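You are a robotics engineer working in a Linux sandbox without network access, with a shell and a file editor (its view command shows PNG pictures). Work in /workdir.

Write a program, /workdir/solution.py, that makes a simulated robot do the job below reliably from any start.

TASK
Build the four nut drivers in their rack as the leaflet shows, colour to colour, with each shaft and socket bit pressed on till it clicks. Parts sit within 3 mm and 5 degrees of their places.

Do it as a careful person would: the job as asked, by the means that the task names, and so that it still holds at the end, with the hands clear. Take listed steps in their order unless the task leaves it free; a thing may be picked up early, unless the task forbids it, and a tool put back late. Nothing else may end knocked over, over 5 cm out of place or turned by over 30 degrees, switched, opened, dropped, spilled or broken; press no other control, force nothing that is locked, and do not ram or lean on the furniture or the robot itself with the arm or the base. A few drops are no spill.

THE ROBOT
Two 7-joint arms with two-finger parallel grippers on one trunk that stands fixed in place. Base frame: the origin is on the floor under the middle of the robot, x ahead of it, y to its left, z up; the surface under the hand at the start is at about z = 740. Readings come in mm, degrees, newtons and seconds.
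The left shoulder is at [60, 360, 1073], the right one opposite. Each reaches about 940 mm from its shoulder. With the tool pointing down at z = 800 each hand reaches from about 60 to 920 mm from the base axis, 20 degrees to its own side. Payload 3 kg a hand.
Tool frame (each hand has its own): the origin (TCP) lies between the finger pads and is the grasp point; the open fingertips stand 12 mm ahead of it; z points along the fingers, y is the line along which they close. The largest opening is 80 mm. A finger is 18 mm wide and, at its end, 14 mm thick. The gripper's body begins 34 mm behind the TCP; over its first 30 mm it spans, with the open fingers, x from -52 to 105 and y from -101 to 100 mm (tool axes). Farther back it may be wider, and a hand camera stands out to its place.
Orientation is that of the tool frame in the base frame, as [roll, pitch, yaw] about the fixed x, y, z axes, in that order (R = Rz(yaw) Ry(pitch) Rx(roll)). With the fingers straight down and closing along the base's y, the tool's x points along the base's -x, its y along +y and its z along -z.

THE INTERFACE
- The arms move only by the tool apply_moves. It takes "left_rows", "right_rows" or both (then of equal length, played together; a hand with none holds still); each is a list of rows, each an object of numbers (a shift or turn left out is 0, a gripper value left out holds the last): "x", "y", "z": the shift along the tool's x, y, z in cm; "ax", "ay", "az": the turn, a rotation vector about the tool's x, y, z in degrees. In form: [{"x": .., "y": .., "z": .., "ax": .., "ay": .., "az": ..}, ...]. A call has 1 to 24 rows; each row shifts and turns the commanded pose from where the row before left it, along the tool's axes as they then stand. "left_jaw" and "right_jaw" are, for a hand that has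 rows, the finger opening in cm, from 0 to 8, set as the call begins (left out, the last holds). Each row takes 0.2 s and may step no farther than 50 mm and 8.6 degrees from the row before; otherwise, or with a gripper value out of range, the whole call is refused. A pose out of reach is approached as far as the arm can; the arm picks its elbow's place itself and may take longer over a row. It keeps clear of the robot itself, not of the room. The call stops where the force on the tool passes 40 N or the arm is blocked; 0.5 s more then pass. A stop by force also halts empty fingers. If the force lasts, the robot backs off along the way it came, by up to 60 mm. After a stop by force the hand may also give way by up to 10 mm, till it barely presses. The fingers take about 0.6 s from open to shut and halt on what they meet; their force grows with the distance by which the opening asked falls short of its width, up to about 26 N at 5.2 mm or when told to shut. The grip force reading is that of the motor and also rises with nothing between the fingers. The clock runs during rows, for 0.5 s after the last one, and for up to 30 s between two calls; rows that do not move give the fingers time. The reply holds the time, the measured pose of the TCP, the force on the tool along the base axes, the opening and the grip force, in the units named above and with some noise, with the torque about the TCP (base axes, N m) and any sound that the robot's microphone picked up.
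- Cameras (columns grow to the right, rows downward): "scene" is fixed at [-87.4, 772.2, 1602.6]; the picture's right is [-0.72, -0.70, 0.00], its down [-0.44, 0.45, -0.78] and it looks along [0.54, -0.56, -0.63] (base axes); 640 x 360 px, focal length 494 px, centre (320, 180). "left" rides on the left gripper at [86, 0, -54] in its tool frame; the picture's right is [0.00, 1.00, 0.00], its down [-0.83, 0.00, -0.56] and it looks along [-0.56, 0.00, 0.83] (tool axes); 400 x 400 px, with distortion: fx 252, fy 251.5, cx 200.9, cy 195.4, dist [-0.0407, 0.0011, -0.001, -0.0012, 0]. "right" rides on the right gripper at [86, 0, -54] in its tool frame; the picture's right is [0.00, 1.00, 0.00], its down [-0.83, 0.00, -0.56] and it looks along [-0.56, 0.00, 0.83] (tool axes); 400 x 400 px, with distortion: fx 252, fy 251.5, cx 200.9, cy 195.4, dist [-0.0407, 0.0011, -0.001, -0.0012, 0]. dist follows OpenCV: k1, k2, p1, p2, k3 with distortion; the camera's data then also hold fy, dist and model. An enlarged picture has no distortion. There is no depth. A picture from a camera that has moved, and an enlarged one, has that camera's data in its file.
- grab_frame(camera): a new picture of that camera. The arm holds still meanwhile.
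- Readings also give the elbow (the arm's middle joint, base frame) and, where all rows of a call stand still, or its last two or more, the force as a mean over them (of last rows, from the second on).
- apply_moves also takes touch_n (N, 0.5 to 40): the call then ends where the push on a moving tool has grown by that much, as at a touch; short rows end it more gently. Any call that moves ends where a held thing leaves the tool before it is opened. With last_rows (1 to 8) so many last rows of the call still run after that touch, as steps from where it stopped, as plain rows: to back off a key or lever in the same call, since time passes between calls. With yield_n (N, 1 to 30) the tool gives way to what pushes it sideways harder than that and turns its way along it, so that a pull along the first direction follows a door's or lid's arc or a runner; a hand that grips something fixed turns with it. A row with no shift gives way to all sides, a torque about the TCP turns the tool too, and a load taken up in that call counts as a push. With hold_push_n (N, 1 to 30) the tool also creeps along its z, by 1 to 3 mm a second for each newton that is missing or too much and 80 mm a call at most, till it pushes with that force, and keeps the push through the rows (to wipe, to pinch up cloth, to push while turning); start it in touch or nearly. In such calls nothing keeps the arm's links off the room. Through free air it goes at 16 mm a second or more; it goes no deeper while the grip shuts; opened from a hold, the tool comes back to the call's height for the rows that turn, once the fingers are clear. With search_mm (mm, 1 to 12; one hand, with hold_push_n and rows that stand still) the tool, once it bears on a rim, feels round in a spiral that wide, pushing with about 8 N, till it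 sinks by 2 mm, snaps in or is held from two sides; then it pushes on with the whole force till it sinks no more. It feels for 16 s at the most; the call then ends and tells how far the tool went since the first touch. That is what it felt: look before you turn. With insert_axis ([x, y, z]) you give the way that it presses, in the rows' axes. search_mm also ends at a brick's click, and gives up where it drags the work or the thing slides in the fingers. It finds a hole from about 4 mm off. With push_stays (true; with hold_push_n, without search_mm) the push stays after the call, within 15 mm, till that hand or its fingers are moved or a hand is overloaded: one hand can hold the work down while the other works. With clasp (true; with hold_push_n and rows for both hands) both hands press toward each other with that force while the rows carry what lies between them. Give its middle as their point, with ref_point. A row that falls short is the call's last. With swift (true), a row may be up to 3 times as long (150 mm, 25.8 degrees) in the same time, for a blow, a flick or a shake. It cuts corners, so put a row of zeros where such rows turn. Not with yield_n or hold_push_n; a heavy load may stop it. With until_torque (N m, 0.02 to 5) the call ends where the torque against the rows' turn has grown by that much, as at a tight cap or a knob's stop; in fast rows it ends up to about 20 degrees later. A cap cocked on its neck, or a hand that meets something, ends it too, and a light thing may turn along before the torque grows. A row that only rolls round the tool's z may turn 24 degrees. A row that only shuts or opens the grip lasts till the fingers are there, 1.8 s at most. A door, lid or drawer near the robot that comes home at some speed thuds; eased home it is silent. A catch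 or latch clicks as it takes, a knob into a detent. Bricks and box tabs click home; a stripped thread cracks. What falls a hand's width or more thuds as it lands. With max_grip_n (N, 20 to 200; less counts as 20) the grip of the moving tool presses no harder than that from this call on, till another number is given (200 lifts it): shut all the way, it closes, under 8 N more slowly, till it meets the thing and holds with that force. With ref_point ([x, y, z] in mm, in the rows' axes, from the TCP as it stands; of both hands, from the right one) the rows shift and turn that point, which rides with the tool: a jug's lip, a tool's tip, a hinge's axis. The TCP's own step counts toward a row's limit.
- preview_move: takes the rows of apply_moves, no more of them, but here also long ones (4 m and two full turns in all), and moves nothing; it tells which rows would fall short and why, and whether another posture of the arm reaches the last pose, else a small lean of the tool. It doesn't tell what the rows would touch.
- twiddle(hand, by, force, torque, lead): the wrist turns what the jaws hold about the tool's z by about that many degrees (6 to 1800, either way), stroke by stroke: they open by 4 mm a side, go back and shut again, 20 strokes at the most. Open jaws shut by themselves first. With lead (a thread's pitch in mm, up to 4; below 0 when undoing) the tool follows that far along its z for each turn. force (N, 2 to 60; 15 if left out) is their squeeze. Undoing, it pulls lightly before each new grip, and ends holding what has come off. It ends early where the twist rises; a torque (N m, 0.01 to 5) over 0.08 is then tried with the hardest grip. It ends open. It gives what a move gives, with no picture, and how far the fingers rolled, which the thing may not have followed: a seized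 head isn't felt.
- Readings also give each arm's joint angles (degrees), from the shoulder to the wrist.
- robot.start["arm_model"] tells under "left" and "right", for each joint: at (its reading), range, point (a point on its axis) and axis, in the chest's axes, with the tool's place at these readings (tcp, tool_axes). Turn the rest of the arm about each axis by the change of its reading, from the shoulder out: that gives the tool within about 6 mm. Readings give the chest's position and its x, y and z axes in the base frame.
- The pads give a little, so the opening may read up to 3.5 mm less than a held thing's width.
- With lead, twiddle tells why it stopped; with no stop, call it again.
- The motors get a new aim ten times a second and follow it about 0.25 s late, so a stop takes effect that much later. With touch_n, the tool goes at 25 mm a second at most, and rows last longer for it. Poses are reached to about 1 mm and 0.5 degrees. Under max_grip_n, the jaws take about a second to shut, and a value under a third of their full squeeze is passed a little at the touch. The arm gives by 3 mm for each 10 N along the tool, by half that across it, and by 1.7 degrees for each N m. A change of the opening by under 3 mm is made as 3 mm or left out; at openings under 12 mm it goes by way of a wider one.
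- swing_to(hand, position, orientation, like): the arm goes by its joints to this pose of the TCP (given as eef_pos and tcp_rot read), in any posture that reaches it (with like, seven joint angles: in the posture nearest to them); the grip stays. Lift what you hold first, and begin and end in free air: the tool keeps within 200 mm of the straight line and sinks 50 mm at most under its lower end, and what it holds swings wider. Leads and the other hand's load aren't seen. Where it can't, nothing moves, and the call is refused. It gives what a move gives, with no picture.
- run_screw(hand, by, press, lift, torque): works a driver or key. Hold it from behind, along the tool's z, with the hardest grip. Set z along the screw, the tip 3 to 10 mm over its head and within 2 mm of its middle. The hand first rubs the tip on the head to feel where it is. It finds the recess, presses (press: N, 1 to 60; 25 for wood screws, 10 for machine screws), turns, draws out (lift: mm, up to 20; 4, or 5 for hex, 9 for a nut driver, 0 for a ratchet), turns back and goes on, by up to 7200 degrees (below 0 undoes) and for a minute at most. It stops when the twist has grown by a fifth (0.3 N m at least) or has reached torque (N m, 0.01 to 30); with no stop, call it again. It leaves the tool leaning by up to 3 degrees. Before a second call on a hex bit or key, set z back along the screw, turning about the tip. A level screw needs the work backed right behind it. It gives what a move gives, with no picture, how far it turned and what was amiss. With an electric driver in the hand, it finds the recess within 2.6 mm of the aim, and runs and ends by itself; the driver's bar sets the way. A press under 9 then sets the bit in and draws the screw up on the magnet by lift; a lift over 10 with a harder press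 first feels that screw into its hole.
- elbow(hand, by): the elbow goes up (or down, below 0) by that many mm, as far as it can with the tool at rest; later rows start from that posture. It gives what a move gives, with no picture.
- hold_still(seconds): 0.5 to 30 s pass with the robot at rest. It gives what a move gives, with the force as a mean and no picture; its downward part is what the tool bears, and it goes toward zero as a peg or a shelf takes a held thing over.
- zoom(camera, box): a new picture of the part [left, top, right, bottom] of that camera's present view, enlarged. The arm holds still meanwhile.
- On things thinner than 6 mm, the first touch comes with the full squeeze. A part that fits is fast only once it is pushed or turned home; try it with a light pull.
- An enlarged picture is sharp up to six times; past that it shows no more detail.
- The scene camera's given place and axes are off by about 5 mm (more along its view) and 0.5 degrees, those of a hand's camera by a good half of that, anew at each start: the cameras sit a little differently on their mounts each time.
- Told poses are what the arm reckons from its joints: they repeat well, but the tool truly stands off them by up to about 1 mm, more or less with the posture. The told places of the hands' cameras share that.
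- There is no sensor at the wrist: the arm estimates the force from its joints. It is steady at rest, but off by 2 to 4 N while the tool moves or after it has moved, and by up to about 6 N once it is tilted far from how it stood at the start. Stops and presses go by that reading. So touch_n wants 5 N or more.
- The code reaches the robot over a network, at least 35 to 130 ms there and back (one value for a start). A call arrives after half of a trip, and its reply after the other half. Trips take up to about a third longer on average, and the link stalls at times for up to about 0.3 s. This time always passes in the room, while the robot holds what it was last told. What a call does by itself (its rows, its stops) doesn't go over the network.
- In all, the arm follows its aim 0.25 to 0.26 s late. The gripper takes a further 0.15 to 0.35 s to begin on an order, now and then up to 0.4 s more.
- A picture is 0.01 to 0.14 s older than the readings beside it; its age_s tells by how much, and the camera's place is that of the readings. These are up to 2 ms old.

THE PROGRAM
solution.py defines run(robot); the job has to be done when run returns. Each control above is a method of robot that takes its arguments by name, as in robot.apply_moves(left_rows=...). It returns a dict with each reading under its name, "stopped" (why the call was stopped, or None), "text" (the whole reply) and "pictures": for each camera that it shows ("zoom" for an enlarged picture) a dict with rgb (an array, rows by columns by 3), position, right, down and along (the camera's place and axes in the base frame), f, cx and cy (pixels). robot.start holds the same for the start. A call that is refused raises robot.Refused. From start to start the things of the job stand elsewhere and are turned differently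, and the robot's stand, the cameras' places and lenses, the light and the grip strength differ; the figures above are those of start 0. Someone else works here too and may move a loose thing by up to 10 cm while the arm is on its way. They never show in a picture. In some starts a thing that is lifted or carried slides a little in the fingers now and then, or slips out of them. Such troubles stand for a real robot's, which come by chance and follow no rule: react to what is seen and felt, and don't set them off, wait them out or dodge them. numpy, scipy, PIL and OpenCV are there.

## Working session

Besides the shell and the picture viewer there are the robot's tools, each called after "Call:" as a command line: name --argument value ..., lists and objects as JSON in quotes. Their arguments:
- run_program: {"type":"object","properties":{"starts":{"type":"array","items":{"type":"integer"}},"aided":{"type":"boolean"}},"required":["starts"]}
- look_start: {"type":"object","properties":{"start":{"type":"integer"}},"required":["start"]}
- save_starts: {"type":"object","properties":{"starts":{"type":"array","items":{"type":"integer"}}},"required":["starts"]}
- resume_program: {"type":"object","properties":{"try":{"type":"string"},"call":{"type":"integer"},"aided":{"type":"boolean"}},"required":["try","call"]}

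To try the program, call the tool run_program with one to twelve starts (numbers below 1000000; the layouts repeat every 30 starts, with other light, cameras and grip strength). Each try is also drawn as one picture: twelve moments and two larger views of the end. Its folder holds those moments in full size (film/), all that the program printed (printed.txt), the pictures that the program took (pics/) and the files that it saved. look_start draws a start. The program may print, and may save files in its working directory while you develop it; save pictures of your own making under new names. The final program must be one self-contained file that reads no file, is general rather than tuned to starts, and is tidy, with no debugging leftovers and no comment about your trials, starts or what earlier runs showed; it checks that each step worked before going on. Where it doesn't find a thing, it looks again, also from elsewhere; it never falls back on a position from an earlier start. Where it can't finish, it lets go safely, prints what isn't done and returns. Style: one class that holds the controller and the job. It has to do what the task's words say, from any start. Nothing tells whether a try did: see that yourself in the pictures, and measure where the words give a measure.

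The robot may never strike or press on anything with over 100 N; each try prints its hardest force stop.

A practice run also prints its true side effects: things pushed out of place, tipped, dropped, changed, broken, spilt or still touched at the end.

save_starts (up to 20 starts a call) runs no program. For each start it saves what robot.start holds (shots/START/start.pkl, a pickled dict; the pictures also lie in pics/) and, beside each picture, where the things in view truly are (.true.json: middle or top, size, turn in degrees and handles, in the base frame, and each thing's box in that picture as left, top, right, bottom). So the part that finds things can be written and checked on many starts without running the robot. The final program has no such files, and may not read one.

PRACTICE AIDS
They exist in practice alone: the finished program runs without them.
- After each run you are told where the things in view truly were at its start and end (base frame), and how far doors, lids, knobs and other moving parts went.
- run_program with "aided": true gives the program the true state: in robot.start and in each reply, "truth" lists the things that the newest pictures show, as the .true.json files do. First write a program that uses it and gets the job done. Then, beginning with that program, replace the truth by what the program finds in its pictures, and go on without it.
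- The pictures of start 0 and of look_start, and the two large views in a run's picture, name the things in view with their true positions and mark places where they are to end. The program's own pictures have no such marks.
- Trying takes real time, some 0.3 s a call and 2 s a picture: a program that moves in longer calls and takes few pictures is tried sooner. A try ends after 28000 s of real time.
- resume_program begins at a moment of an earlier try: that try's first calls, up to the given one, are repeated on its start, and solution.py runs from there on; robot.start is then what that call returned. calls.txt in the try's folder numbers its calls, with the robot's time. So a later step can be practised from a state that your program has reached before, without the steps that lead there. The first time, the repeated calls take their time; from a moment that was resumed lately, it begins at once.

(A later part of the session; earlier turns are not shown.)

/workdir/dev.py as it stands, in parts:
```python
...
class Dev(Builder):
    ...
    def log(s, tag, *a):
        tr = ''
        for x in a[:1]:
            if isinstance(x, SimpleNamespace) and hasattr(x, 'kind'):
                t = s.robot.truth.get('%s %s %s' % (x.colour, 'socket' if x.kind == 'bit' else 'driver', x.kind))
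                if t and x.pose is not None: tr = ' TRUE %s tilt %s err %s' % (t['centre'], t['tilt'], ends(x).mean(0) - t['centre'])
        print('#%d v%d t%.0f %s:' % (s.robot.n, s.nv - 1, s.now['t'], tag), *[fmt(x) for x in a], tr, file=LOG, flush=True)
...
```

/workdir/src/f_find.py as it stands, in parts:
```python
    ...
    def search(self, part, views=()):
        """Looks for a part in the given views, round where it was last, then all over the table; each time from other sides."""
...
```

```bash
cd /workdir && python sm.py 31.61 40 75 | cut -c1-230; python sm.py 31.61 250 285 | cut -c1-230
```

```text
#41 v19 t64 identify: <green bit [465.1 242.0 748.1] ax [0.6 0.7 0.] m [np.float64(0.9), np.float64(0.9)]> [[b 0.3] [b 0.4] [b 0.7] [b 0.9]] 0.8 TRUE [466.0, 243.0, 748.0] tilt 90 err [0.0 0.2 0.1]
#41 v19 t64 found: <green bit [465.1 241.9 747.6] ax [0.6 0.7 0.] m [np.float64(0.9), np.float64(0.9)]> TRUE [466.0, 243.0, 748.0] tilt 90 err [0.0 0.1 -0.3]
#41 v19 t64 strays: <red bit unseen None ax None m []> [[0.2 [555.0 119.4 757.]]]
#47 v21 t72 identify: <red bit [555.6 119.9 754.3] ax [-0.1 1. 0.0] m [np.float64(0.9), np.float64(0.8)]> [[b 0.3] [b 0.9] [b 0.9] [b 0.9]] -0.8 TRUE [556.0, 118.0, 755.0] tilt 90 err [-0.4 3.4 -0.6]
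#47 v21 t72 found: <red bit [555.8 120.1 755.1] ax [0.1 -1. -0.] m [np.float64(0.9), np.float64(0.8)]> TRUE [556.0, 118.0, 755.0] tilt 90 err [-0.0 0.6 0.1]
#47 v21 t72 strays: <blue bit unseen None ax None m []> [[0.1 [709.7 -181.3 757.]]]
#51 v23 t81 identify: <blue bit [704.5 -173.6 760.3] ax [0.6 -0.7 0.0] m [np.float64(0.9), np.float64(0.8)]> [[b 0.3] [b 0.3] [b 0.5] [b 0.9]] 0.7 TRUE [705.0, -175.0, 758.0] tilt 90 err [0.5 0.1 2.4]
#51 v23 t81 found: <blue bit [705.2 -173.5 758.1] ax [0.6 -0.7 0.] m [np.float64(0.9), np.float64(0.9)]> TRUE [705.0, -175.0, 758.0] tilt 90 err [1.2 0.2 0.1]
#51 v23 t81 SETBACK: move_aside no hand gets at it
#53 v24 t93 strays: <green bit unseen [465.1 241.9 747.6] ax [0.6 0.7 0.] m []> [[0.1 [459.9 243.3 757.]]] TRUE [466.0, 243.0, 748.0] tilt 90 err [0.0 0.1 -0.3]
#58 v26 t100 identify: <green bit [464.9 242.1 748.3] ax [0.6 0.7 0.] m [np.float64(0.9), np.float64(0.9)]> [[b 0.3] [b 0.3] [b 0.4] [b 0.9]] 0.8 TRUE [466.0, 243.0, 748.0] tilt 90 err [-0.1 0.3 0.3]
#58 v26 t100 found: <green bit [464.9 242.0 747.6] ax [0.6 0.7 -0.] m [np.float64(0.9), np.float64(0.9)]> TRUE [466.0, 243.0, 748.0] tilt 90 err [-0.1 0.2 -0.3]
#58 v26 t100 SETBACK: move_aside no hand gets at it
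#60 v27 t116 strays: <green bit unseen [464.9 242.0 747.6] ax [0.6 0.7 -0.] m []> [[0.1 [460.3 243.2 757.]]] TRUE [466.0, 243.0, 748.0] tilt 90 err [-0.1 0.2 -0.3]
#65 v29 t123 identify: <green bit [464.8 242.3 748.3] ax [0.6 0.7 0.] m [np.float64(0.9), np.float64(0.9)]> [[b 0.3] [b 0.3] [b 0.4] [b 0.9]] 0.8 TRUE [466.0, 243.0, 748.0] tilt 90 err [-0.2 0.4 0.3]
#65 v29 t123 found: <green bit [464.8 242.1 747.6] ax [0.6 0.7 0.] m [np.float64(0.9), np.float64(0.9)]> TRUE [466.0, 243.0, 748.0] tilt 90 err [-0.2 0.3 -0.3]
#65 v29 t123 plan: <blue handle loose [625.4 306.1 761.9] ax [1. -0. 0.0] m [np.float64(0.9)]> left True -1.2 ([639.4 306.1 764.0] [180. 0.4 179.9]) 38.0 55.0 [55. -0. 2.] TRUE [630.0, 305.0, 762.0] tilt 90 err [0.4 1.1 -0.0]
#71 v30 t139 refit: <blue handle loose [625.3 305.1 761.7] ax [1. -0. -0.] m [np.float64(0.8)]> ([584.4 306.2 761.6] [0.5 -89.6 179.4]) TRUE [630.0, 305.0, 762.0] tilt 90 err [0.3 0.1 -0.2]
#71 v30 t139 refit: <blue handle loose [625.3 305.1 761.7] ax [1. -0. -0.] m [np.float64(0.8)]> ([583.9 306.2 761.6] [0.5 -89.6 179.4]) TRUE [630.0, 305.0, 762.0] tilt 90 err [0.3 0.1 -0.2]
#74 v30 t144 grip: left [638.9 304.8 763.5] [-179.9 -0.2 -179.8] F [0.9 -1.1 1.8] w 24.6
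#252 v56 t414 compare: <red handle held [642.8 125.5 846.2] ax [0. 0. 1.] m [np.float64(0.7), np.float64(0.9)]> <dark rack [644.4 126.2 795.0] ax [0. 0. 1.] m [np.float64(0.8), np.float64(0.8)]> [[0.1 0. -0.1] [-1.4 -1.4 1.3]] TRU
#252 v56 t414 grip: [1.0 -0.2 80.3] [0.1 0. 80.7] [0. -0. -1.] [0.7 0.9 0.0]
#259 v56 t425 touch 0.7: left [645.4 125.6 843.1] [-179.9 0.0 135.3] F [-0.7 -0.1 2.8] w 25.0 STOP17
#263 v57 t429 sits: <red handle [645.3 124.5 803.3] ax [-0.0 0. 1.] m [np.float64(0.9)]> [1.8 -0.9 0.3] [0.9 0.4] TRUE [645.0, 126.0, 808.0] tilt 0 err [0.3 -1.4 0.3]
#263 v57 t429 SETBACK: move_aside no hand gets at it
#268 v58 t445 strays: <green bit unseen [464.8 242.1 747.6] ax [0.6 0.7 0.] m []> [[0.1 [459.8 243.4 757.]]] TRUE [466.0, 243.0, 748.0] tilt 90 err [-0.2 0.3 -0.3]
#273 v60 t452 identify: <green bit [464.8 242.2 748.2] ax [0.6 0.7 -0.] m [np.float64(0.9), np.float64(0.9)]> [[b 0.2] [b 0.3] [b 0.4] [b 0.9]] 0.8 TRUE [466.0, 243.0, 748.0] tilt 90 err [-0.2 0.3 0.2]
#273 v60 t452 found: <green bit [464.8 242.0 747.6] ax [0.6 0.7 -0.] m [np.float64(0.9), np.float64(0.9)]> TRUE [466.0, 243.0, 748.0] tilt 90 err [-0.2 0.2 -0.3]
#273 v60 t452 SETBACK: move_aside no hand gets at it
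#275 v61 t468 strays: <green bit unseen [464.8 242.0 747.6] ax [0.6 0.7 -0.] m []> [[0.1 [460.3 243.0 757.]]] TRUE [466.0, 243.0, 748.0] tilt 90 err [-0.2 0.2 -0.3]
#280 v63 t475 identify: <green bit [464.8 242.3 748.2] ax [0.6 0.7 -0.] m [np.float64(0.9), np.float64(0.9)]> [[b 0.3] [b 0.3] [b 0.4] [b 0.9]] 0.8 TRUE [466.0, 243.0, 748.0] tilt 90 err [-0.2 0.4 0.2]
#280 v63 t475 found: <green bit [464.8 242.2 747.6] ax [0.6 0.7 -0.] m [np.float64(0.9), np.float64(0.9)]> TRUE [466.0, 243.0, 748.0] tilt 90 err [-0.2 0.3 -0.3]
#280 v63 t475 plan: <yellow shaft loose [520.0 91.6 799.] ax [0. -0. 1.] m []> left True 2.0 ([520.0 91.6 816.] [180. 0. 120.]) 23.8 64 [0. 0. 64.] TRUE [520.0, 90.0, 800.0] tilt 0 err [0.0 1.6 0.]
#283 v64 t486 refit: <yellow shaft loose [519.7 90.1 799.] ax [0. 0. 1.] m [np.float64(0.8)]> ([520.0 91.6 752.] [0. 0. -0.1]) TRUE [520.0, 90.0, 800.0] tilt 0 err [-0.2 0.1 -0.]
```

```bash
cd /workdir && cat runs/031_start68/printed.txt | tail -8; head -5 runs/031_start68/calls.txt | cut -c1-300; python - <<'E'
import re
for l in open('runs/031_start68/log.txt'):
    if 'stopped' in l and 'changed by as' not in l: print(l[:300])
    m=re.search(r'F \[(.*?)\]',l)
    if m and max(abs(float(v)) for v in m.group(1).split())>31: print('BIG',l[:300])
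E
grep -v "changed by as much" runs/031_start68/calls.txt | grep -i "stop" | cut -c1-300 | head
```

```text
All four nut drivers are built in their rack.
 t 1010.0 cpu 94.484945924
1 1.2 s apply_moves
2 2.2 s apply_moves
3 3.5 s swing_to
4 3.6 s grab_frame
5 5.6 s swing_to
#595 v103 t899   swing (IK diff [-3. -4. -1.  8. -6.  3.  2.] late 0.8): left [406.70 -410.40 878.30] [177.30 55.60 81.70] F [0.30 -3.50 2.60] w 0.00 J [ 34  68  47  78  11   2 -69] snapthud stopped (left hand): the held thing left the tool; the commanded pose  
```

```bash
cd /workdir && python sm.py 31.68 425 700 | cut -c1-220
```

```text
#429 v80 t660 slid: <green bit held [350.8 -60.3 787.2] ax [0.8 0.5 -0.] m [np.float64(0.9)]> 0 0.8 TRUE [351.0, -60.0, 789.0] tilt 90 err [1.1 0.3 -1.7]
#429 v80 t660 put down: ([351.8 -59.8 762.4] [-180. 0.1 -149.9])
#431 v80 t664 down: left [352.3 -59.9 761.5] [-179.9 0.2 -149.7] F [0.0 -1.3 2.0] w 14.6 snap
#435 v81 t667 refit: <green bit loose [351.7 -60.9 756.6] ax [0.8 0.5 -0.] m [np.float64(0.8)]> ([341.6 -66.0 756.6] [-90. 45. -59.9]) TRUE [352.0, -60.0, 757.0] tilt 90 err [1.0 -0.2 -0.3]
#435 v81 t667 refit: <green bit loose [351.7 -60.9 756.6] ax [0.8 0.5 -0.] m [np.float64(0.8)]> ([342.0 -65.8 756.6] [-90. 45. -59.9]) TRUE [352.0, -60.0, 757.0] tilt 90 err [1.0 -0.2 -0.3]
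#435 v81 t667 plan: <green bit loose [351.7 -60.9 756.6] ax [0.8 0.5 -0.] m [np.float64(0.8)]> left True -0.1 ([343.3 -65.8 762.6] [180. -0.2 -150.1]) 27.3 1.3 [1.3 0. 6.] TRUE [352.0, -60.0, 757.0] tilt 90 err [1.0 -0.2
#440 v82 t671 refit: <green bit loose [351.4 -61.3 756.6] ax [0.8 0.5 -0.] m [np.float64(0.8)]> ([342.2 -66.4 756.6] [-90.2 45. -60.3]) TRUE [352.0, -60.0, 757.0] tilt 90 err [0.7 -0.5 -0.4]
#440 v82 t671 refit: <green bit loose [351.4 -61.3 756.6] ax [0.8 0.5 -0.] m [np.float64(0.8)]> ([342.2 -66.4 756.6] [-90.2 45. -60.3]) TRUE [352.0, -60.0, 757.0] tilt 90 err [0.7 -0.5 -0.4]
#443 v82 t675 grip: left [343.3 -65.5 762.5] [-180.0 -0.3 -150.2] F [0.9 -0.1 0.4] w 14.8 snap
#445 v82 t678 SETBACK: build it slipped out of the fingers
#449 v83 t685 strays: <green bit unseen [343.4 -65.9 740.] ax [1. 0. 0.] m [np.float64(0.8)]> [[0.1 [259.5 -37.3 757.]]] TRUE [262.0, -35.0, 748.0] tilt 90 err [82.9 -30.9 -8.]
#453 v85 t694 identify: <green bit [262.8 -36.2 746.6] ax [-0.5 -0.8 -0.0] m [np.float64(0.8), np.float64(0.9)]> [[b 0.3] [b 0.4] [b 0.4] [b 0.8]] -0.8 TRUE [262.0, -35.0, 748.0] tilt 90 err [-0.0 -2.5 -1.3]
#453 v85 t694 found: <green bit [262.8 -36.4 747.6] ax [0.5 0.8 0.] m [np.float64(0.8), np.float64(0.9)]> TRUE [262.0, -35.0, 748.0] tilt 90 err [1.6 -0.2 -0.3]
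#453 v85 t694 plan: <green bit loose [262.8 -36.4 747.6] ax [0.5 0.8 0.] m [np.float64(0.8)]> right True -3.8 ([257.3 -44.4 753.6] [-180. 0. -124.7]) 27.3 1.3 [1.3 0. 6.] TRUE [262.0, -35.0, 748.0] tilt 90 err [1.6 -0.2 
#456 v86 t698 refit: <green bit loose [262.5 -37.5 747.6] ax [0.5 0.8 -0.] m [np.float64(0.9)]> ([256.5 -45.4 747.6] [-1. -90. -123.6]) TRUE [262.0, -35.0, 748.0] tilt 90 err [1.3 -1.3 -0.3]
#456 v86 t698 refit: <green bit loose [262.4 -37.5 747.7] ax [0.5 0.8 -0.] m [np.float64(0.9)]> ([256.2 -45.9 747.6] [-1. -90. -123.6]) TRUE [262.0, -35.0, 748.0] tilt 90 err [1.3 -1.3 -0.3]
#459 v86 t702 grip: right [257.0 -45.6 753.4] [-179.9 -0.2 -124.7] F [1.4 -0.6 1.2] w 14.6 snap
#461 v86 t704 meeting: [([472.2 -249.5 909.] [-180. 88. -90.])] -8.0
#472 v87 t722 slid: <green bit held [472.1 -243.7 918.3] ax [0. 0.0 1.] m [np.float64(0.9)]> 0 0.3 TRUE [472.0, -244.0, 920.0] tilt 3 err [0.1 0.3 -0.1]
#473 v88 t722 offered: <green bit held [472.7 -243.2 919.5] ax [0. 0.0 1.] m [np.float64(0.2), np.float64(0.7)]> [-1.2 -0.5 0.2] [-1. 0. 0.0] [-0.9 1.6 -0.6] TRUE [472.0, -244.0, 920.0] tilt 3 err [0.7 0.7 1.0]
#478 v88 t728 grip: left [473.7 -244.3 934.1] [177.4 0.2 -0.2] F [-0.8 -0.8 0.0] w 14.2 snap
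#488 v88 t746 observer: ([494.9 -247.5 1005.7] [179.9 35.9 -90.]) 0
#489 v89 t746 slid: <green bit held [494.7 -101.2 959.2] ax [0. 0. 1.] m [np.float64(0.2), np.float64(0.7)]> 0 0.9 TRUE [495.0, -102.0, 959.0] tilt 1 err [-0.2 0.7 1.7]
#492 v91 t747 compare: <green bit held [495.6 -102.6 937.2] ax [-0.0 0.0 1.] m [np.float64(0.9), np.float64(0.8)]> <green driver [495.6 -102.9 851.9] ax [-0. -0. 1.] m [np.float64(0.8), np.float64(0.8)]> [[-0.0 0.0 -0.] 
#492 v91 t747 grip: [-1.5 -0.0 26.9] [0.0 0. 24.9] [0.0 0. -1.] [0.8 -1.9 -0.1]
#499 v91 t755 touch 6.5: left [495.3 -102.9 943.3] [179.7 -0.3 135.0] F [-1.7 -0.7 1.2] w 14.6 STOP6
#500 v91 t757 turn 3.0: left [495.7 -103.5 939.8] [180.0 -0.4 159.0] F [0.5 0.6 11.2] w 14.6
#501 v91 t759 press -1.3: left [496.3 -104.4 935.5] [180.0 -0.1 159.0] F [-0.9 -0.1 21.8] w 14.6 snap
#502 v91 t759 eased -1.0: left [494.9 -102.8 935.8] [179.7 -0.2 159.0] F [0.2 -0.3 5.3] w 14.6 snap
#506 v92 t763 sits: <green bit [495.3 -101.9 920.1] ax [-0. -0.0 1.] m [np.float64(0.9)]> [0.5 -0.7 -0.8] [0.9 0.9] TRUE [495.0, -102.0, 923.0] tilt 0 err [0.3 0.0 -1.3]
#506 v92 t763 plan: <red bit loose [417.7 -94.4 755.1] ax [0. -1. -0.] m []> right False -11.5 ([417.7 -95.9 764.1] [180. 12. -179.8]) 37.0 12.5 [1.8 12.5 8.8] TRUE [417.0, -96.0, 755.0] tilt 90 err [0.7 0.1 0.1]
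#512 v93 t778 refit: <red bit loose [416.7 -95.1 755.0] ax [0. -1. -0.] m [np.float64(0.8)]> ([417.7 -83.4 755.1] [-179.4 -90. -90.3]) TRUE [417.0, -96.0, 755.0] tilt 90 err [-0.2 -0.6 0.0]
#512 v93 t778 refit: <red bit loose [416.8 -95.1 755.0] ax [0. -1. -0.] m [np.float64(0.8)]> ([417.7 -83.9 755.1] [-179.4 -90. -90.3]) TRUE [417.0, -96.0, 755.0] tilt 90 err [-0.2 -0.6 0.0]
#516 v93 t783 grip: right [416.4 -96.6 763.4] [-180.0 12.0 -179.6] F [0.6 1.5 1.5] w 24.5 snap
#523 v94 t795 slid: <red bit held [349.9 -99.6 785.3] ax [1. 0. 0.] m [np.float64(0.8)]> 0 1.0 TRUE [352.0, -99.0, 785.0] tilt 89 err [-0.5 -0.6 0.3]
#523 v94 t795 put down: ([352.0 -98.4 763.3] [180. 0. -89.9])
#525 v94 t799 down: right [352.7 -98.2 763.6] [179.9 0.3 -90.0] F [1.9 -0.5 2.1] w 24.5 snap STOP7
#529 v95 t802 refit: <red bit loose [352.8 -100.0 755.0] ax [1. -0.0 0.] m [np.float64(0.9)]> ([340.2 -99.5 755.1] [-90. 0. -89.9]) TRUE [353.0, -99.0, 755.0] tilt 90 err [1.3 -1.1 0.0]
#529 v95 t802 refit: <red bit loose [352.8 -100.0 755.0] ax [1. -0.0 0.] m [np.float64(0.9)]> ([341.7 -99.5 755.1] [-90. 0. -89.9]) TRUE [353.0, -99.0, 755.0] tilt 90 err [1.3 -1.1 0.0]
#529 v95 t802 plan: <red bit loose [352.8 -100.0 755.0] ax [1. -0.0 0.] m [np.float64(0.9)]> left True -1.6 ([343.1 -99.9 762.5] [180. 0. 179.1]) 24.2 1.3 [1.3 -0. 7.5] TRUE [353.0, -99.0, 755.0] tilt 90 err [1.3 -1.1 0.
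#534 v96 t811 refit: <red bit loose [352.5 -100.1 754.9] ax [1. -0.0 -0.0] m [np.float64(0.9)]> ([341.8 -99.9 755.0] [-90. -0. -90.9]) TRUE [353.0, -99.0, 755.0] tilt 90 err [1.0 -1.1 -0.0]
#534 v96 t811 refit: <red bit loose [352.5 -100.1 754.9] ax [1. -0.0 -0.0] m [np.float64(0.9)]> ([341.8 -99.9 755.0] [-90. -0. -90.9]) TRUE [353.0, -99.0, 755.0] tilt 90 err [1.0 -1.1 -0.0]
#537 v96 t816 grip: left [343.0 -100.0 762.6] [179.8 -0.7 179.1] F [-0.4 1.0 0.0] w 11.5 snap
#539 v96 t818 meeting: [([421.7 50.3 909.] [180. 75. 90.])] -8.3
#549 v97 t837 slid: <red bit held [421.4 40.3 916.6] ax [0. -0.2 0.9] m [np.float64(0.9)]> 0 0.5 TRUE [422.0, 40.0, 916.0] tilt 19 err [-0.5 -0.0 2.1]
#550 v98 t837 offered: <red bit held [421.4 38.9 916.1] ax [0. -0.3 0.9] m [np.float64(0.4), np.float64(0.8)]> [0.1 0.0 0.7] [-1. 0. 0.0] [-3.0 -1.5 -0.2] TRUE [421.0, 40.0, 917.0] tilt 19 err [0.4 -1.5 0.6]
#553 v98 t841 grip: right [425.0 35.7 929.6] [-161.3 0.2 0.1] F [1.0 -1.2 1.6] w 11.3 snap
#562 v98 t859 observer: ([493.2 172.5 1005.6] [-179.7 35.8 90.2]) 0
#563 v99 t859 slid: <red bit held [492.5 26.7 958.7] ax [-0. -0. 1.] m [np.float64(0.4), np.float64(0.8)]> 0 0.7 TRUE [495.0, 30.0, 959.0] tilt 1 err [-2.4 -3.2 1.2]
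#566 v101 t861 compare: <red bit held [495.7 28.0 938.3] ax [-0. -0. 1.] m [np.float64(0.6), np.float64(0.9)]> <red driver [494.8 24.3 851.9] ax [0. 0. 1.] m [np.float64(0.7), np.float64(0.7)]> [[0.1 -0.2 0.0] [0.1 1.1 0
#566 v101 t861 grip: [-3.0 -1.5 25.7] [-0.4 0. 24.9] [-0. -0. -1.] [2.0 -2.3 -0.0]
#569 v101 t865 touch 7.6: right [492.4 24.3 943.3] [180.0 0.5 -135.4] F [1.7 0.2 3.4] w 11.3 STOP6
#570 v101 t867 turn 6.8: right [493.6 22.9 942.5] [179.9 0.3 -111.3] F [1.8 0.2 12.9] w 11.3
#571 v101 t869 turn 4.0: right [494.1 22.4 939.7] [-180.0 0.4 -87.1] F [2.3 -0.2 10.0] w 11.3
#572 v101 t871 press -1.3: right [495.2 23.3 934.4] [-179.8 0.6 -87.2] F [0.9 -0.3 21.2] w 11.3 snap
#573 v101 t871 eased -1.1: right [494.0 21.8 934.6] [179.9 0.1 -87.2] F [1.7 1.8 5.8] w 11.3 snap
#577 v102 t875 sits: <red bit [496.5 26.6 920.1] ax [-0.0 0.0 1.] m [np.float64(0.9)]> [3.7 -0.4 -0.8] [0.9 0.9] TRUE [495.0, 26.0, 923.0] tilt 0 err [1.5 0.7 -1.3]
#577 v102 t875 plan: <blue bit loose [277.0 -199.9 749.1] ax [-0.4 -0.8 -0.] m []> left True -7.0 ([282.3 -190.5 755.0] [180. 10. 60.5]) 30.2 1.3 [1.2 0. 5.7] TRUE [275.0, -202.0, 749.0] tilt 90 err [1.3 0.7 0.1]
#582 v103 t883 refit: <blue bit loose [276.6 -201.7 749.2] ax [-0.4 -0.8 -0.0] m [np.float64(0.8)]> ([282.4 -190.3 749.1] [164.6 -90. -104.1]) TRUE [275.0, -202.0, 749.0] tilt 90 err [0.8 -1.0 0.2]
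#582 v103 t883 refit: <blue bit loose [276.6 -201.6 749.2] ax [-0.4 -0.8 -0.0] m [np.float64(0.8)]> ([281.2 -192.5 749.1] [164.6 -90. -104.1]) TRUE [275.0, -202.0, 749.0] tilt 90 err [0.9 -0.9 0.2]
#589 v103 t890 grip: left [281.7 -192.2 755.1] [-179.9 9.8 61.0] F [-0.3 -1.0 1.3] w 17.5 snap
#591 v103 t892 meeting: [([422.5 -429.6 884.] [180. 60. 90.])] -10.6
#595 v103 t899 swing (IK diff [-3. -4. -1. 8. -6. 3. 2.] late 0.8): left [406.7 -410.4 878.3] [177.3 55.6 81.7] F [0.3 -3.5 2.6] w 0.0 snapthud stopped (left hand): the held thing left the tool; the commanded pose
#595 v103 t899 SETBACK: build it slipped out of the fingers
#601 v104 t910 strays: <blue bit unseen [406.7 -410.4 740.] ax [1. 0. 0.] m [np.float64(0.8)]> [[0.2 [409.3 -518.5 757.]]] TRUE [409.0, -520.0, 749.0] tilt 90 err [-0.8 109.6 -9.]
#605 v106 t918 identify: <blue bit [409.9 -517.4 748.7] ax [0.0 1. -0.] m [np.float64(0.9), np.float64(0.9)]> [[b 0.3] [b 0.3] [b 0.9] [b 0.9]] -0.7 TRUE [409.0, -520.0, 749.0] tilt 90 err [1.0 4.0 -0.2]
#605 v106 t918 found: <blue bit [410.0 -517.4 749.1] ax [-0.0 -1. 0.] m [np.float64(0.9), np.float64(0.9)]> TRUE [409.0, -520.0, 749.0] tilt 90 err [0.9 1.0 0.1]
#605 v106 t918 plan: <blue bit loose [410.0 -517.4 749.1] ax [-0.0 -1. 0.] m [np.float64(0.8)]> right True -2.9 ([410.6 -507.7 753.6] [-180. 0. 86.5]) 30.2 1.3 [1.3 0. 4.5] TRUE [409.0, -520.0, 749.0] tilt 90 err [0.9 1.
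#608 v107 t922 refit: <blue bit loose [409.1 -516.4 749.1] ax [-0.0 -1. -0.0] m [np.float64(0.9)]> ([410.7 -506.4 749.1] [1.5 -90. 85.]) TRUE [409.0, -520.0, 749.0] tilt 90 err [0.0 2.0 0.0]
#608 v107 t922 refit: <blue bit loose [409.1 -516.4 749.1] ax [-0.0 -1. -0.0] m [np.float64(0.9)]> ([410.7 -505.4 749.1] [1.5 -90. 85.]) TRUE [409.0, -520.0, 749.0] tilt 90 err [0.0 2.0 0.0]
#611 v107 t926 grip: right [409.8 -507.1 753.4] [-179.7 -0.5 87.1] F [2.3 -1.1 1.4] w 16.9 snapthud
#613 v107 t928 meeting: [([472.4 -369.5 884.] [-180. 60. -110.])] -7.0
#622 v108 t947 slid: <blue bit held [475.1 -361.4 890.0] ax [0.1 0.4 0.8] m [np.float64(0.9)]> 0 0.5 TRUE [476.0, -360.0, 894.0] tilt 30 err [-0.6 -0.7 -2.6]
#623 v109 t947 offered: <blue bit held [476.4 -360.8 891.1] ax [0.1 0.4 0.8] m [np.float64(0.4), np.float64(0.7)]> [-1.5 -1.1 0.2] [-1. 0. 0.0] [-0.7 0.6 -1.9] TRUE [476.0, -360.0, 894.0] tilt 30 err [0.7 -0.1 -1.5]
#629 v109 t954 grip: left [479.8 -354.5 905.0] [149.8 0.0 -20.0] F [0.6 -1.6 2.5] w 17.1 snapthud
#639 v109 t973 observer: ([495.6 -312.2 1005.] [-179.8 35.9 -89.8]) 0
#640 v110 t973 slid: <blue bit held [496.1 -165.6 959.0] ax [-0. -0. 1.] m [np.float64(0.4), np.float64(0.7)]> 0 1.0 TRUE [496.0, -166.0, 960.0] tilt 0 err [0.1 0.3 0.5]
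#643 v112 t975 compare: <blue bit held [497.0 -165.9 937.6] ax [-0.0 0.0 1.] m [np.float64(0.8), np.float64(0.8)]> <blue driver [496.7 -166.0 852.0] ax [-0. -0. 1.] m [np.float64(0.7), np.float64(0.9)]> [[0.0 0.1 0.0] [0
#643 v112 t975 grip: [-1.5 0.0 25.9] [-0.0 0. 24.9] [0.0 0. -1.] [0.8 -1.0 0.0]
#646 v112 t980 touch 6.3: left [496.1 -166.1 942.3] [180.0 -0.8 134.6] F [0.4 0.9 2.0] w 17.1 STOP7
#647 v112 t981 turn 6.0: left [495.4 -167.3 942.0] [179.8 -0.8 158.8] F [0.1 -1.6 11.1] w 17.1
#648 v112 t983 turn 6.1: left [495.3 -167.8 942.1] [-179.7 -0.4 -177.2] F [-0.1 -1.4 13.3] w 17.1
#649 v112 t985 turn 6.1: left [495.7 -168.0 942.1] [-179.9 -0.7 -153.0] F [0.2 -0.1 12.0] w 17.1
#650 v112 t987 turn 5.8: left [496.1 -168.2 941.8] [180.0 -0.6 -129.1] F [-1.3 -0.5 12.2] w 17.1
#651 v112 t988 turn -0.5: left [496.9 -167.7 935.5] [179.7 -0.7 -105.2] F [0.8 -0.4 5.3] w 17.1 snap
#652 v112 t989 eased -0.4: left [496.7 -167.7 935.6] [179.7 -0.6 -105.2] F [0.0 -0.7 1.9] w 17.1 snap
#656 v113 t992 sits: <blue bit [495.7 -165.7 920.2] ax [-0. -0. 1.] m [np.float64(0.9)]> [0.0 -0.5 -0.7] [0.9 0.9] TRUE [495.0, -167.0, 923.0] tilt 0 err [0.7 1.2 -1.2]
#662 v115 t1003 refit: <red handle seated [492.9 25.8 802.9] ax [0. -0. 1.] m [np.float64(0.6)]> ([492.6 26.8 762.] [0. 0. 1.]) TRUE [495.0, 26.0, 808.0] tilt 0 err [-2.0 -0.1 -0.0]
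#662 v115 t1003 refit: <yellow handle seated [492.7 -38.3 802.9] ax [0. 0. 1.] m [np.float64(0.8)]> ([493.7 -37.1 762.] [0. 0. 1.]) TRUE [494.0, -38.0, 808.0] tilt 0 err [-1.2 -0.3 -0.0]
#662 v115 t1003 refit: <green handle seated [493.9 -102.0 802.9] ax [0. 0. 1.] m [np.float64(0.7)]> ([494.8 -101.1 762.] [0. 0. 1.]) TRUE [495.0, -102.0, 808.0] tilt 0 err [-1.0 -0.0 -0.0]
#662 v115 t1003 refit: <blue handle seated [494.7 -165.7 803.] ax [0. 0. 1.] m [np.float64(0.7)]> ([495.9 -165.1 762.] [0. 0. 1.]) TRUE [495.0, -167.0, 808.0] tilt 0 err [-0.2 1.2 -0.]
#662 v115 t1003 rack: ([493.5 -70.0 749.] [0. 0. 0.6]) ([494.3 -69.1 749.] [0. 0. 1.]) 4 4.3
#664 v116 t1005 sits: <yellow handle [493.8 -36.6 801.5] ax [-0. 0. 1.] m [np.float64(0.8)]> [0.6 1.4 -1.4] [0.8 0.4] TRUE [494.0, -38.0, 808.0] tilt 0 err [-0.1 1.3 -1.4]
#665 v117 t1005 sits: <green handle [494.2 -100.6 802.0] ax [0. -0. 1.] m [np.float64(0.8)]> [0.3 1.4 -0.9] [0.8 0.4] TRUE [495.0, -102.0, 808.0] tilt 0 err [-0.7 1.3 -0.9]
#666 v118 t1005 sits: <red handle [492.9 27.1 802.5] ax [0.0 0. 1.] m [np.float64(0.8)]> [-0.4 1.1 -0.4] [0.8 0.6] TRUE [495.0, 26.0, 808.0] tilt 0 err [-1.9 1.1 -0.4]
#667 v119 t1005 sits: <blue handle [495.3 -164.3 802.6] ax [-0.0 0. 1.] m [np.float64(0.8)]> [1.4 1.7 -0.3] [0.8 0.4] TRUE [495.0, -167.0, 808.0] tilt 0 err [0.3 2.7 -0.3]
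#668 v120 t1005 sits: <yellow shaft [493.5 -36.5 868.9] ax [-0.0 -0.0 1.] m [np.float64(0.8)]> [0.5 2.2 -0.0] [0.8 0.2] TRUE [494.0, -38.0, 870.0] tilt 0 err [-0.5 1.4 -0.0]
#669 v121 t1005 sits: <green shaft [494.4 -100.5 868.8] ax [-0.0 -0. 1.] m [np.float64(0.8)]> [0.8 1.6 -0.1] [0.8 0.2] TRUE [495.0, -102.0, 870.0] tilt 0 err [-0.5 1.4 -0.1]
#670 v122 t1005 sits: <red shaft [492.5 26.9 868.9] ax [-0. -0. 1.] m [np.float64(0.9)]> [-0.1 1.2 -0.0] [0.9 0.3] TRUE [495.0, 26.0, 870.0] tilt 0 err [-2.5 0.9 -0.0]
#671 v123 t1005 sits: <blue shaft [495.3 -164.8 868.6] ax [-0. 0. 1.] m [np.float64(0.9)]> [0.8 1.2 -0.3] [0.9 0.3] TRUE [495.0, -167.0, 870.0] tilt 0 err [0.3 2.2 -0.3]
#672 v124 t1005 sits: <yellow bit [493.8 -36.7 920.2] ax [-0.0 0. 1.] m [np.float64(0.8)]> [0.6 1.3 -0.7] [0.8 0.8] TRUE [495.0, -38.0, 923.0] tilt 0 err [-1.2 1.2 -1.2]
#673 v125 t1005 sits: <green bit [494.5 -100.6 920.1] ax [-0.0 0. 1.] m [np.float64(0.9)]> [0.7 1.3 -0.8] [0.9 0.9] TRUE [495.0, -102.0, 923.0] tilt 0 err [-0.5 1.3 -1.3]
#674 v126 t1005 sits: <red bit [492.5 26.9 920.8] ax [-0. -0.0 1.] m [np.float64(0.8)]> [-0.0 1.0 -0.1] [0.8 0.8] TRUE [495.0, 26.0, 923.0] tilt 0 err [-2.4 0.9 -0.6]
#675 v127 t1005 sits: <blue bit [495.0 -164.4 920.1] ax [-0.0 0. 1.] m [np.float64(0.9)]> [0.6 1.5 -0.8] [0.9 0.9] TRUE [495.0, -167.0, 923.0] tilt 0 err [0.0 2.5 -1.3]
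```

```bash
cd /workdir && python sm.py 31.68 0 425 'touch|turn|press|eased|down|grip: (left|right)|SETBACK|swing' | cut -c1-200; awk '{print $4, $5, $6, $7}' runs/031_start68/calls.txt | sort | uniq -c
```

```text
#36 v18 t57 swing (IK diff [12. -0. -12. 0. -2. -0. 2.] late 0.4): right [398.2 -194.6 859.5] [179.8 -0.1 14.8] F [0.2 1.2 1.3] w 79.9
#56 v24 t112 grip: left [491.2 204.8 763.0] [179.8 0.2 179.8] F [-0.5 -0.9 -1.2] w 24.7
#70 v26 t132 grip: right [474.6 43.1 930.6] [165.0 -0.1 -160.2] F [1.7 0.1 2.0] w 24.8
#89 v29 t160 touch 0.1: right [495.5 -165.1 842.2] [-179.5 -0.1 -134.9] F [0.4 -0.2 2.5] w 24.8 STOP18
#103 v31 t177 grip: left [490.1 139.8 763.4] [-180.0 -0.1 179.5] F [1.1 -1.7 0.8] w 24.7
#118 v33 t199 grip: right [524.0 48.4 933.7] [-178.2 0.7 -0.2] F [0.4 -2.4 2.1] w 24.8
#137 v36 t227 touch -0.2: right [493.7 -39.1 842.3] [-179.8 -0.1 -135.1] F [1.6 0.6 2.0] w 24.8 STOP18
#149 v38 t242 grip: right [489.7 -281.3 766.7] [170.0 -0.6 -179.4] F [1.1 0.7 1.1] w 25.0
#165 v40 t266 grip: left [473.1 -239.2 931.3] [165.6 0.4 -0.1] F [0.2 -0.5 1.3] w 25.6
#183 v43 t295 touch 0.3: left [496.4 -102.6 842.6] [-180.0 -0.1 134.8] F [1.1 0.8 2.0] w 25.6 STOP18
#196 v45 t313 grip: right [489.6 -344.8 763.5] [-180.0 -0.9 -179.5] F [1.3 0.1 0.4] w 24.7
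#212 v47 t337 grip: left [522.7 -302.1 907.2] [166.1 0.3 -0.3] F [-0.6 -1.0 0.6] w 24.8
#233 v50 t368 touch 0.5: left [496.2 25.1 842.7] [-179.7 -0.1 135.2] F [-0.7 0.6 0.2] w 24.8 STOP18
#246 v52 t402 grip: right [371.1 -10.7 816.1] [-179.8 0.2 -119.9] F [1.2 0.9 1.1] w 11.2
#260 v55 t421 touch 1.3: right [495.6 -37.2 887.1] [180.0 0.0 -135.0] F [1.4 -0.7 1.4] w 11.0 STOP17
#261 v55 t423 press -1.7: right [496.8 -36.4 884.1] [-179.9 0.5 -134.9] F [-0.2 -0.4 22.0] w 11.2 snap
#262 v55 t423 eased -1.8: right [495.0 -37.3 884.0] [180.0 0.1 -134.9] F [2.0 1.3 1.6] w 11.2 snap
#275 v57 t444 grip: right [371.4 142.2 816.0] [-179.7 0.0 60.2] F [1.0 0.5 1.5] w 11.0 snap
#289 v60 t465 touch 1.8: right [493.0 -104.1 898.7] [-179.8 -0.3 -135.1] F [0.4 -0.2 2.6] w 7.9 STOP17
#290 v60 t467 press 0.3: right [493.9 -103.2 897.2] [-179.7 -0.2 -135.1] F [-0.7 -0.7 21.3] w 7.9 snap
#291 v60 t467 eased 1.3: right [492.3 -103.8 898.2] [-179.8 -0.3 -135.1] F [-0.1 1.8 0.0] w 7.9 snap
#304 v62 t488 grip: right [371.3 92.4 815.5] [-180.0 0.1 60.0] F [1.4 -0.2 0.5] w 11.0 snap
#319 v65 t512 touch 1.9: right [493.3 24.5 887.0] [179.9 -0.1 -135.0] F [1.9 -0.7 3.5] w 11.0 STOP16
#320 v65 t513 press -0.8: right [494.3 25.5 884.3] [180.0 0.6 -135.0] F [1.1 0.3 22.0] w 11.2 snap
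#321 v65 t514 eased -1.0: right [492.0 24.2 884.1] [179.9 0.3 -135.0] F [0.5 0.1 1.2] w 11.2 snap
#338 v67 t536 grip: left [370.6 38.6 816.0] [-179.7 -0.3 179.9] F [0.4 -0.7 1.2] w 11.0 snap
#353 v70 t557 touch 1.2: left [496.0 -165.5 887.1] [-179.9 -0.8 134.7] F [-1.3 -1.0 1.8] w 10.8 STOP17
#354 v70 t559 press -1.0: left [496.9 -167.2 884.9] [-179.9 -0.1 134.7] F [-0.1 1.1 20.0] w 11.0 snap
#355 v70 t559 eased -1.2: left [495.8 -166.2 884.7] [179.9 -0.3 134.7] F [0.4 -0.7 7.2] w 11.0 snap
#368 v72 t576 grip: right [570.0 -293.2 762.2] [179.9 -0.4 13.3] F [-0.1 1.2 1.3] w 12.4 snap
#384 v74 t598 grip: left [473.1 -243.1 936.1] [178.0 -0.1 -0.1] F [1.2 0.8 0.4] w 12.8 snap
#405 v77 t625 touch 7.0: left [495.3 -38.8 942.1] [180.0 0.5 135.2] F [0.6 0.0 2.6] w 12.8 STOP6
#406 v77 t627 turn 5.7: left [495.8 -38.9 940.8] [-179.9 0.3 159.4] F [-0.5 0.3 12.0] w 12.8
#407 v77 t628 turn -0.2: left [494.8 -37.9 934.9] [-179.9 0.7 -176.9] F [0.4 -1.1 10.0] w 12.8 snap
#408 v77 t629 eased 0.0: left [493.6 -37.4 935.1] [179.9 0.2 -176.8] F [1.3 -1.7 2.6] w 12.8 snap
#423 v79 t650 grip: left [376.6 -202.2 762.4] [-180.0 -0.2 71.5] F [0.2 -0.1 0.7] w 14.6 snap
    387 apply_moves   
      8 grab_frame   
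    161 swing_to   
    120 zoom   
```

```bash
cd /workdir && python -c "import black" 2>&1; python -c "import pyflakes" 2>&1; for f in src/*.py; do awk -v f=$f 'length($0)>120 && $0 !~ /self\.(log|say)\(/ {print f":"NR":"length($0)": "$0}' $f; done | sed 's/^src\///' | tee /tmp/long.txt | wc -l; cat /tmp/long.txt
```

```text
Traceback (most recent call last):
  File "<string>", line 1, in <module>
    import black
ModuleNotFoundError: No module named 'black'
Traceback (most recent call last):
  File "<string>", line 1, in <module>
    import pyflakes
ModuleNotFoundError: No module named 'pyflakes'
78
a_geom.py:187:121:     return solids((a, frame(b - a, EZ)), [(-radius, -radius, -before), (radius, radius, beyond)] + length * [0 * EZ, EZ])
a_geom.py:206:127:         gap = (abs(lines @ (rows[:, 0] - other[0])[..., None]) - abs(lines @ own.swapaxes(1, 2)) @ rows[:, 1, :, None])[..., 0]
b_vision.py:42:122:     """Which pixels have a colour, clearly or even faintly. Grey things lie partway between the wood and blue or green."""
b_vision.py:149:127:     """Shifts a thing along the given ways, or else across the line of sight, to where its outline lies best on the picture."""
b_vision.py:182:128:     coloured, shaded = (cv2.filter2D(sum(sample(channel(view, which), line + k * sideways) for k in (-1, 0, 1)) / 3, -1, kernel)
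b_vision.py:194:121:     Each view may shift as a whole by its own doubt, so that things seen together are placed well relative to each other.
b_vision.py:273:123:     """How much more a part's surface changes where its top and base differ than it would if it lay the other way round."""
b_vision.py:280:130:         if len(facing) and all(in_picture(project(view, s)).all() and hidden(view, s.reshape(-1, 3)).mean() < .2 for s in strips):
b_vision.py:288:130:     heights, radii = (values.reshape(2, -1, 1) for values in grid((74, 75, 76, 77, 78, 8, 7, 6, 5, 4), np.arange(-15.75, 16, .5)))
b_vision.py:301:121:     """The level pose within spans (x, y, yaw) of a point that best puts marks (channel, points, weight) on the views."""
b_vision.py:304:125:         xs, ys, yaws = (b + step * np.arange(-(span // step), span // step + 1) for b, span, step in zip(best, spans, steps))
c_arm.py:12:122:                            points=np.array(arm['point']) @ axes + chest, tool=(np.array(arm['tcp']) @ axes + chest, tool))
d_base.py:28:130:         self.parts = {(kind, colour): model(kind, colour, state='unseen', home=False, searches=0, refusals=0, missed_at=ORIGIN[0])
d_base.py:52:131:                     hold.part.pose, hold.part.state = posed(hold.part, self.pose(holder)[0] * (1, 1, 0) + TABLE * EZ, EX), 'unseen'
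d_base.py:107:121:         # The rows count from the commanded pose, which the readings follow only loosely, and the arm gives under a push.
d_base.py:156:121:         return SimpleNamespace(rgb=rgb.astype(np.float32), f=picture['f'], centre=centre, eye=eye, axes=R.T, channels={},
d_base.py:171:122:         return self.view(hand, self.robot.zoom(camera=hand, box=[left, top, left + size, top + size])['pictures']['zoom'])
d_base.py:174:127:         """Finds how a camera sits off its told place, by the hand's own black pads and two rack holes seen from both sides."""
d_base.py:194:135:             spots = [thing.pivot if thing.kind == 'lines' else to_local(at, to_world(rack, thing.pivot)) for thing, at, _ in sightings]
d_base.py:196:130:                                    for (thing, _, sight), spot in zip(sightings, spots)] + [x / (3, 3, 3, .4, .4, .4, 20, 20, 5)])
e_room.py:22:151:             if part.state != 'held' and part.pose is not None and (part.kind == 'bit' or not finished) and all(part is not other for other in without):
e_room.py:23:130:                 found.append(solids((part.pose[0], frame(part.pose[1][:, 2], self.board[1][:, 1] / 10 + EZ)), bounds(part.shape)))
e_room.py:34:122:         return np.concatenate([self.hand_solids(hand, self.pose(hand)), forearms(self.chain[hand], self.joints(hand))[0]])
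e_room.py:59:125:         ways = [-length * pose[1][:, 2] for length in (0, 30, 70, 120, 190)] + [length * EZ for length in (35, 70, 120, 190)]
e_room.py:122:130:         in_sight = clearance(rods(eye, target - 25 * sight, 1), np.concatenate([self.things(), self.arm_solids(OTHER[hand])]), 12)
f_find.py:10:123:                       (colour, [(x, y + dy, 13) for x in (-10, 60) for dy in (-22, 22)] + [(-28, y, 13), (88, y, 13)], -1),
f_find.py:13:127:             views += [self.glance(self.look_at(np.array([x, y * side, TABLE]), 480, hand=hand)) for hand, side in SIDE.items()]
f_find.py:32:124:         """Looks at the rack and places it, by the handles in it and its empty holes; returns a view of its surroundings."""
f_find.py:38:121:             close, pairs = self.close_up(hand, to_world(pose, [(0, y, z) for y in (-96, 96) for z in (46, 105)]), 25), []
f_find.py:60:137:         marks = [('pale', [lean @ (0, y, 6) for y in range(-200, 201, 25)], 1), ('pale', [(-7, y, 0) for y in range(-200, 201, 25)], -1),
f_find.py:77:133:         """Finds everything on the table. Handles and shafts are looked for where the board keeps them, just before each is taken."""
f_find.py:128:121:         others, seat, size = [other for other in self.standing() if other is not part], self.seat(part), SIZES[part.kind]
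f_find.py:131:122:             guesses = [model(part.kind, part.colour, (seat + rise * EZ, self.rack[1]), (np.eye(3), (2, 2, 2), (2, 2, .1)))
f_find.py:143:132:         """Looks at the rack from its front, and if need be from aslant; returns those of the parts that are not in their places."""
f_find.py:153:123:         """The patches of a part's colour in a view that nothing known accounts for; in a second search, faint ones too."""
f_find.py:155:125:         known = [solids(other.pose, bounds(other.shape) + grown) for other in self.standing() if other.colour == part.colour]
f_find.py:157:122:         return blobs(view, tinted(view, part.colour, part.searches == 2), np.concatenate(known + [patches, self.clutter]))
f_find.py:169:123:         """Whether a part can be where it is thought to be, without being sunk in wood; a steep one may stand in a hole."""
f_find.py:180:128:         """Looks for a part in the given views, round where it was last, then all over the table; each time from other sides."""
f_find.py:187:144:         places = [(last, 0), (last, 80), (last, -80)] + [(place, 0) for place in sorted(places, key=lambda place: np.linalg.norm(place - last))]
f_find.py:196:139:                 self.attempt(lambda: self.follow_up(part, self.glance(self.look_at(place, 300, lambda sight: 12 * sight @ inward)), tried))
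f_find.py:201:123:         """Takes a closer look at the patches in a view that may be a part, unless their spots were tried twice already."""
f_find.py:216:124:         """Looks at a patch of a missing part's colour from two or three sides, till it is clear what it is and how it lies.
f_find.py:225:139:             return np.min([np.minimum(angle(sight, old), 45) / 2 for old in sights], 0) + sight[:, 0] if sights else 6 * sight @ blob.sight
f_find.py:233:121:             view = self.close_up(hand, [at_height(([blob] + seen)[-1], level + z) for z in (-17, 53)], 24 + .8 * size[1])
f_find.py:235:121:             found = [other for other in self.strays(view, part) if other.size[0] * np.linalg.norm(spot - view.eye) > 2.5]
f_find.py:265:130:         best = max(guesses, key=lambda g: quality(g) + (.05 * np.clip(neck_at_top(g, views), -2, 0) if g.kind == 'handle' else 0))
f_find.py:278:134:             at, axis = np.array([*at[:2], floor + (size.middle if axis[2] > 0 else size.length - size.middle)]), EZ * np.sign(axis[2])
g_job.py:6:121:         """Ways to grip a resting part, as arrays: the tool's pose, the way that it may stay back from there and how far,
g_job.py:12:127:             heading, pitch, aside = grid(range(0, 360, 15), *([[0], [0]] if direct else [pitches, (0, -3, 3, -6, 6, -10, 10)]))
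g_job.py:47:126:             deep[deep] = clearance(solids(some(shifted(poses, back[:, None] * up), deep), closing[deep]), room[low], 2) < 1.35
g_job.py:52:129:         for sets, others, factor in ((solids(poses, closing), ~low, 4), (swept[:, :2], ~low, 1), (swept[:, 2:], slice(None), 1)):
g_job.py:54:128:         worth = worth - (6 - gap) ** 2 / 3 + 5 * np.log(np.maximum(gaps, 1) / 12) - back / 3 - angle(poses[1][..., 2], -EZ) / 12
g_job.py:59:124:             merit = np.where(gaps > 2, worth - np.linalg.norm(poses[0] - self.chain[hand].points[0], axis=1) / 150, -np.inf)
g_job.py:68:123:         return best if best or direct or finished or pitches is ALL_PITCHES else self.plan(part, False, False, ALL_PITCHES)
g_job.py:101:127:             return clearance(self.hand_solids(hand, (p + steps * way, np.tile(R, (len(steps), 1, 1)))), self.things(), 4).sum()
g_job.py:154:123:         self.held[hand] = SimpleNamespace(part=part, grip=(base, frame(axis, EY + EZ)), chances=1 + (part.kind == 'shaft'))
g_job.py:179:138:         fetch = [self.ease(h, again, merit, room, 200) + self.docking(h if standing and axis[2] < 0 else OTHER[h], part)[1] for h in SIDE]
g_job.py:197:124:         pose = shifted(pose, -EZ * min(0, clearance(solids(pose, gripper_boxes(self.width(hand)))[None], self.ground())[0]))
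g_job.py:209:122:         """The best way to push a lying part by one end into the open: the hand, its pose at that end, and two directions,
g_job.py:212:146:         end, aside, veer, stroke, yaw, pitch = grid((-1, 1), (0, -6, 6, -9, 9), (0, -12, 12, -25, 25), (40, 85, 130), (0, 180), range(-36, 37, 6))
g_job.py:215:131:         R, rise = frame(-EZ, along) @ turn(EZ, yaw) @ turn(EY, pitch), floor - centre[2] + 2.2 + 9 * abs(np.sin(np.radians(pitch)))
g_job.py:216:127:         touch = backed((centre - along * (length / 2 + 14) + aside[:, None] * np.cross(EZ, along) + np.outer(rise, EZ), R), 12)
g_job.py:224:133:         for poses in [backed(start, by) for by in (HOVER, 20, 0)] + [shifted(touch, share * push) for share in np.linspace(0, 1, 7)]:
g_job.py:225:131:             gaps[gaps > 1.5] = np.minimum(gaps[gaps > 1.5], clearance(solids(some(poses, gaps > 1.5), gripper_boxes(0)), room, 12))
g_job.py:264:127:         """The best poses for a hand to hold out its part to the other one: low, near, and well back from the table's edges."""
g_job.py:266:141:         x, y, z, heading, pitch = grid(range(-130, 71, 50), range(-360, 361, 60), (135, 160, 190, 230, 270, 310), (90, 70, 50), (88, 75, 60))
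g_job.py:267:124:         poses = to_world(self.board, np.column_stack([x, y, z])), turn(EZ, -SIDE[giver] * heading) @ turn(EY, -pitch) @ DOWN
g_job.py:275:128:             takes = compose(compose(poses, grip), (SIZES[part.kind].top_grip * EZ, frame(-EZ, side * np.cross(EZ, grip[1][1]))))
g_job.py:286:130:                 result[k] = merit[k] - (corners[:, 2].max() - corners[3, 2] + corners[[0, 3], 0].min() - corners[:, 0].min()) / 25
g_job.py:365:131:             return model('rack', 'dark', self.rack, (np.eye(3), (2, 2, .2), (.05, .05, .05)), holes=[mouth[1]], pivot=mouth), mouth
g_job.py:366:122:         thing = model('handle' if part.kind == 'shaft' else 'driver', part.colour, self.parts['handle', part.colour].pose,
g_job.py:371:130:         """Takes the other hand's camera to where it sees a point under this hand from the side; returns the hands that see it."""
g_job.py:421:132:         straight = part.kind == 'handle' and clearance(rods(mouth + 40 * EZ, mouth + 41 * EZ + way, 25)[None], self.things())[0] > 0
g_job.py:529:121:         """With empty hands, looks afresh at the rack if that is in doubt, and for each part whose place is not known."""
g_job.py:564:126:             # The handles are taken from left to right, which lets each be carried low; other parts go in from the middle out.
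g_job.py:571:129:                     if part.state in ('loose', 'held') and part.refusals < 2 and all(lower.state == 'seated' for lower in below):
g_job.py:599:131:         print(f'Not in place: {", ".join(self.missing())}.' if self.missing() else 'All four nut drivers are built in their rack.')
```

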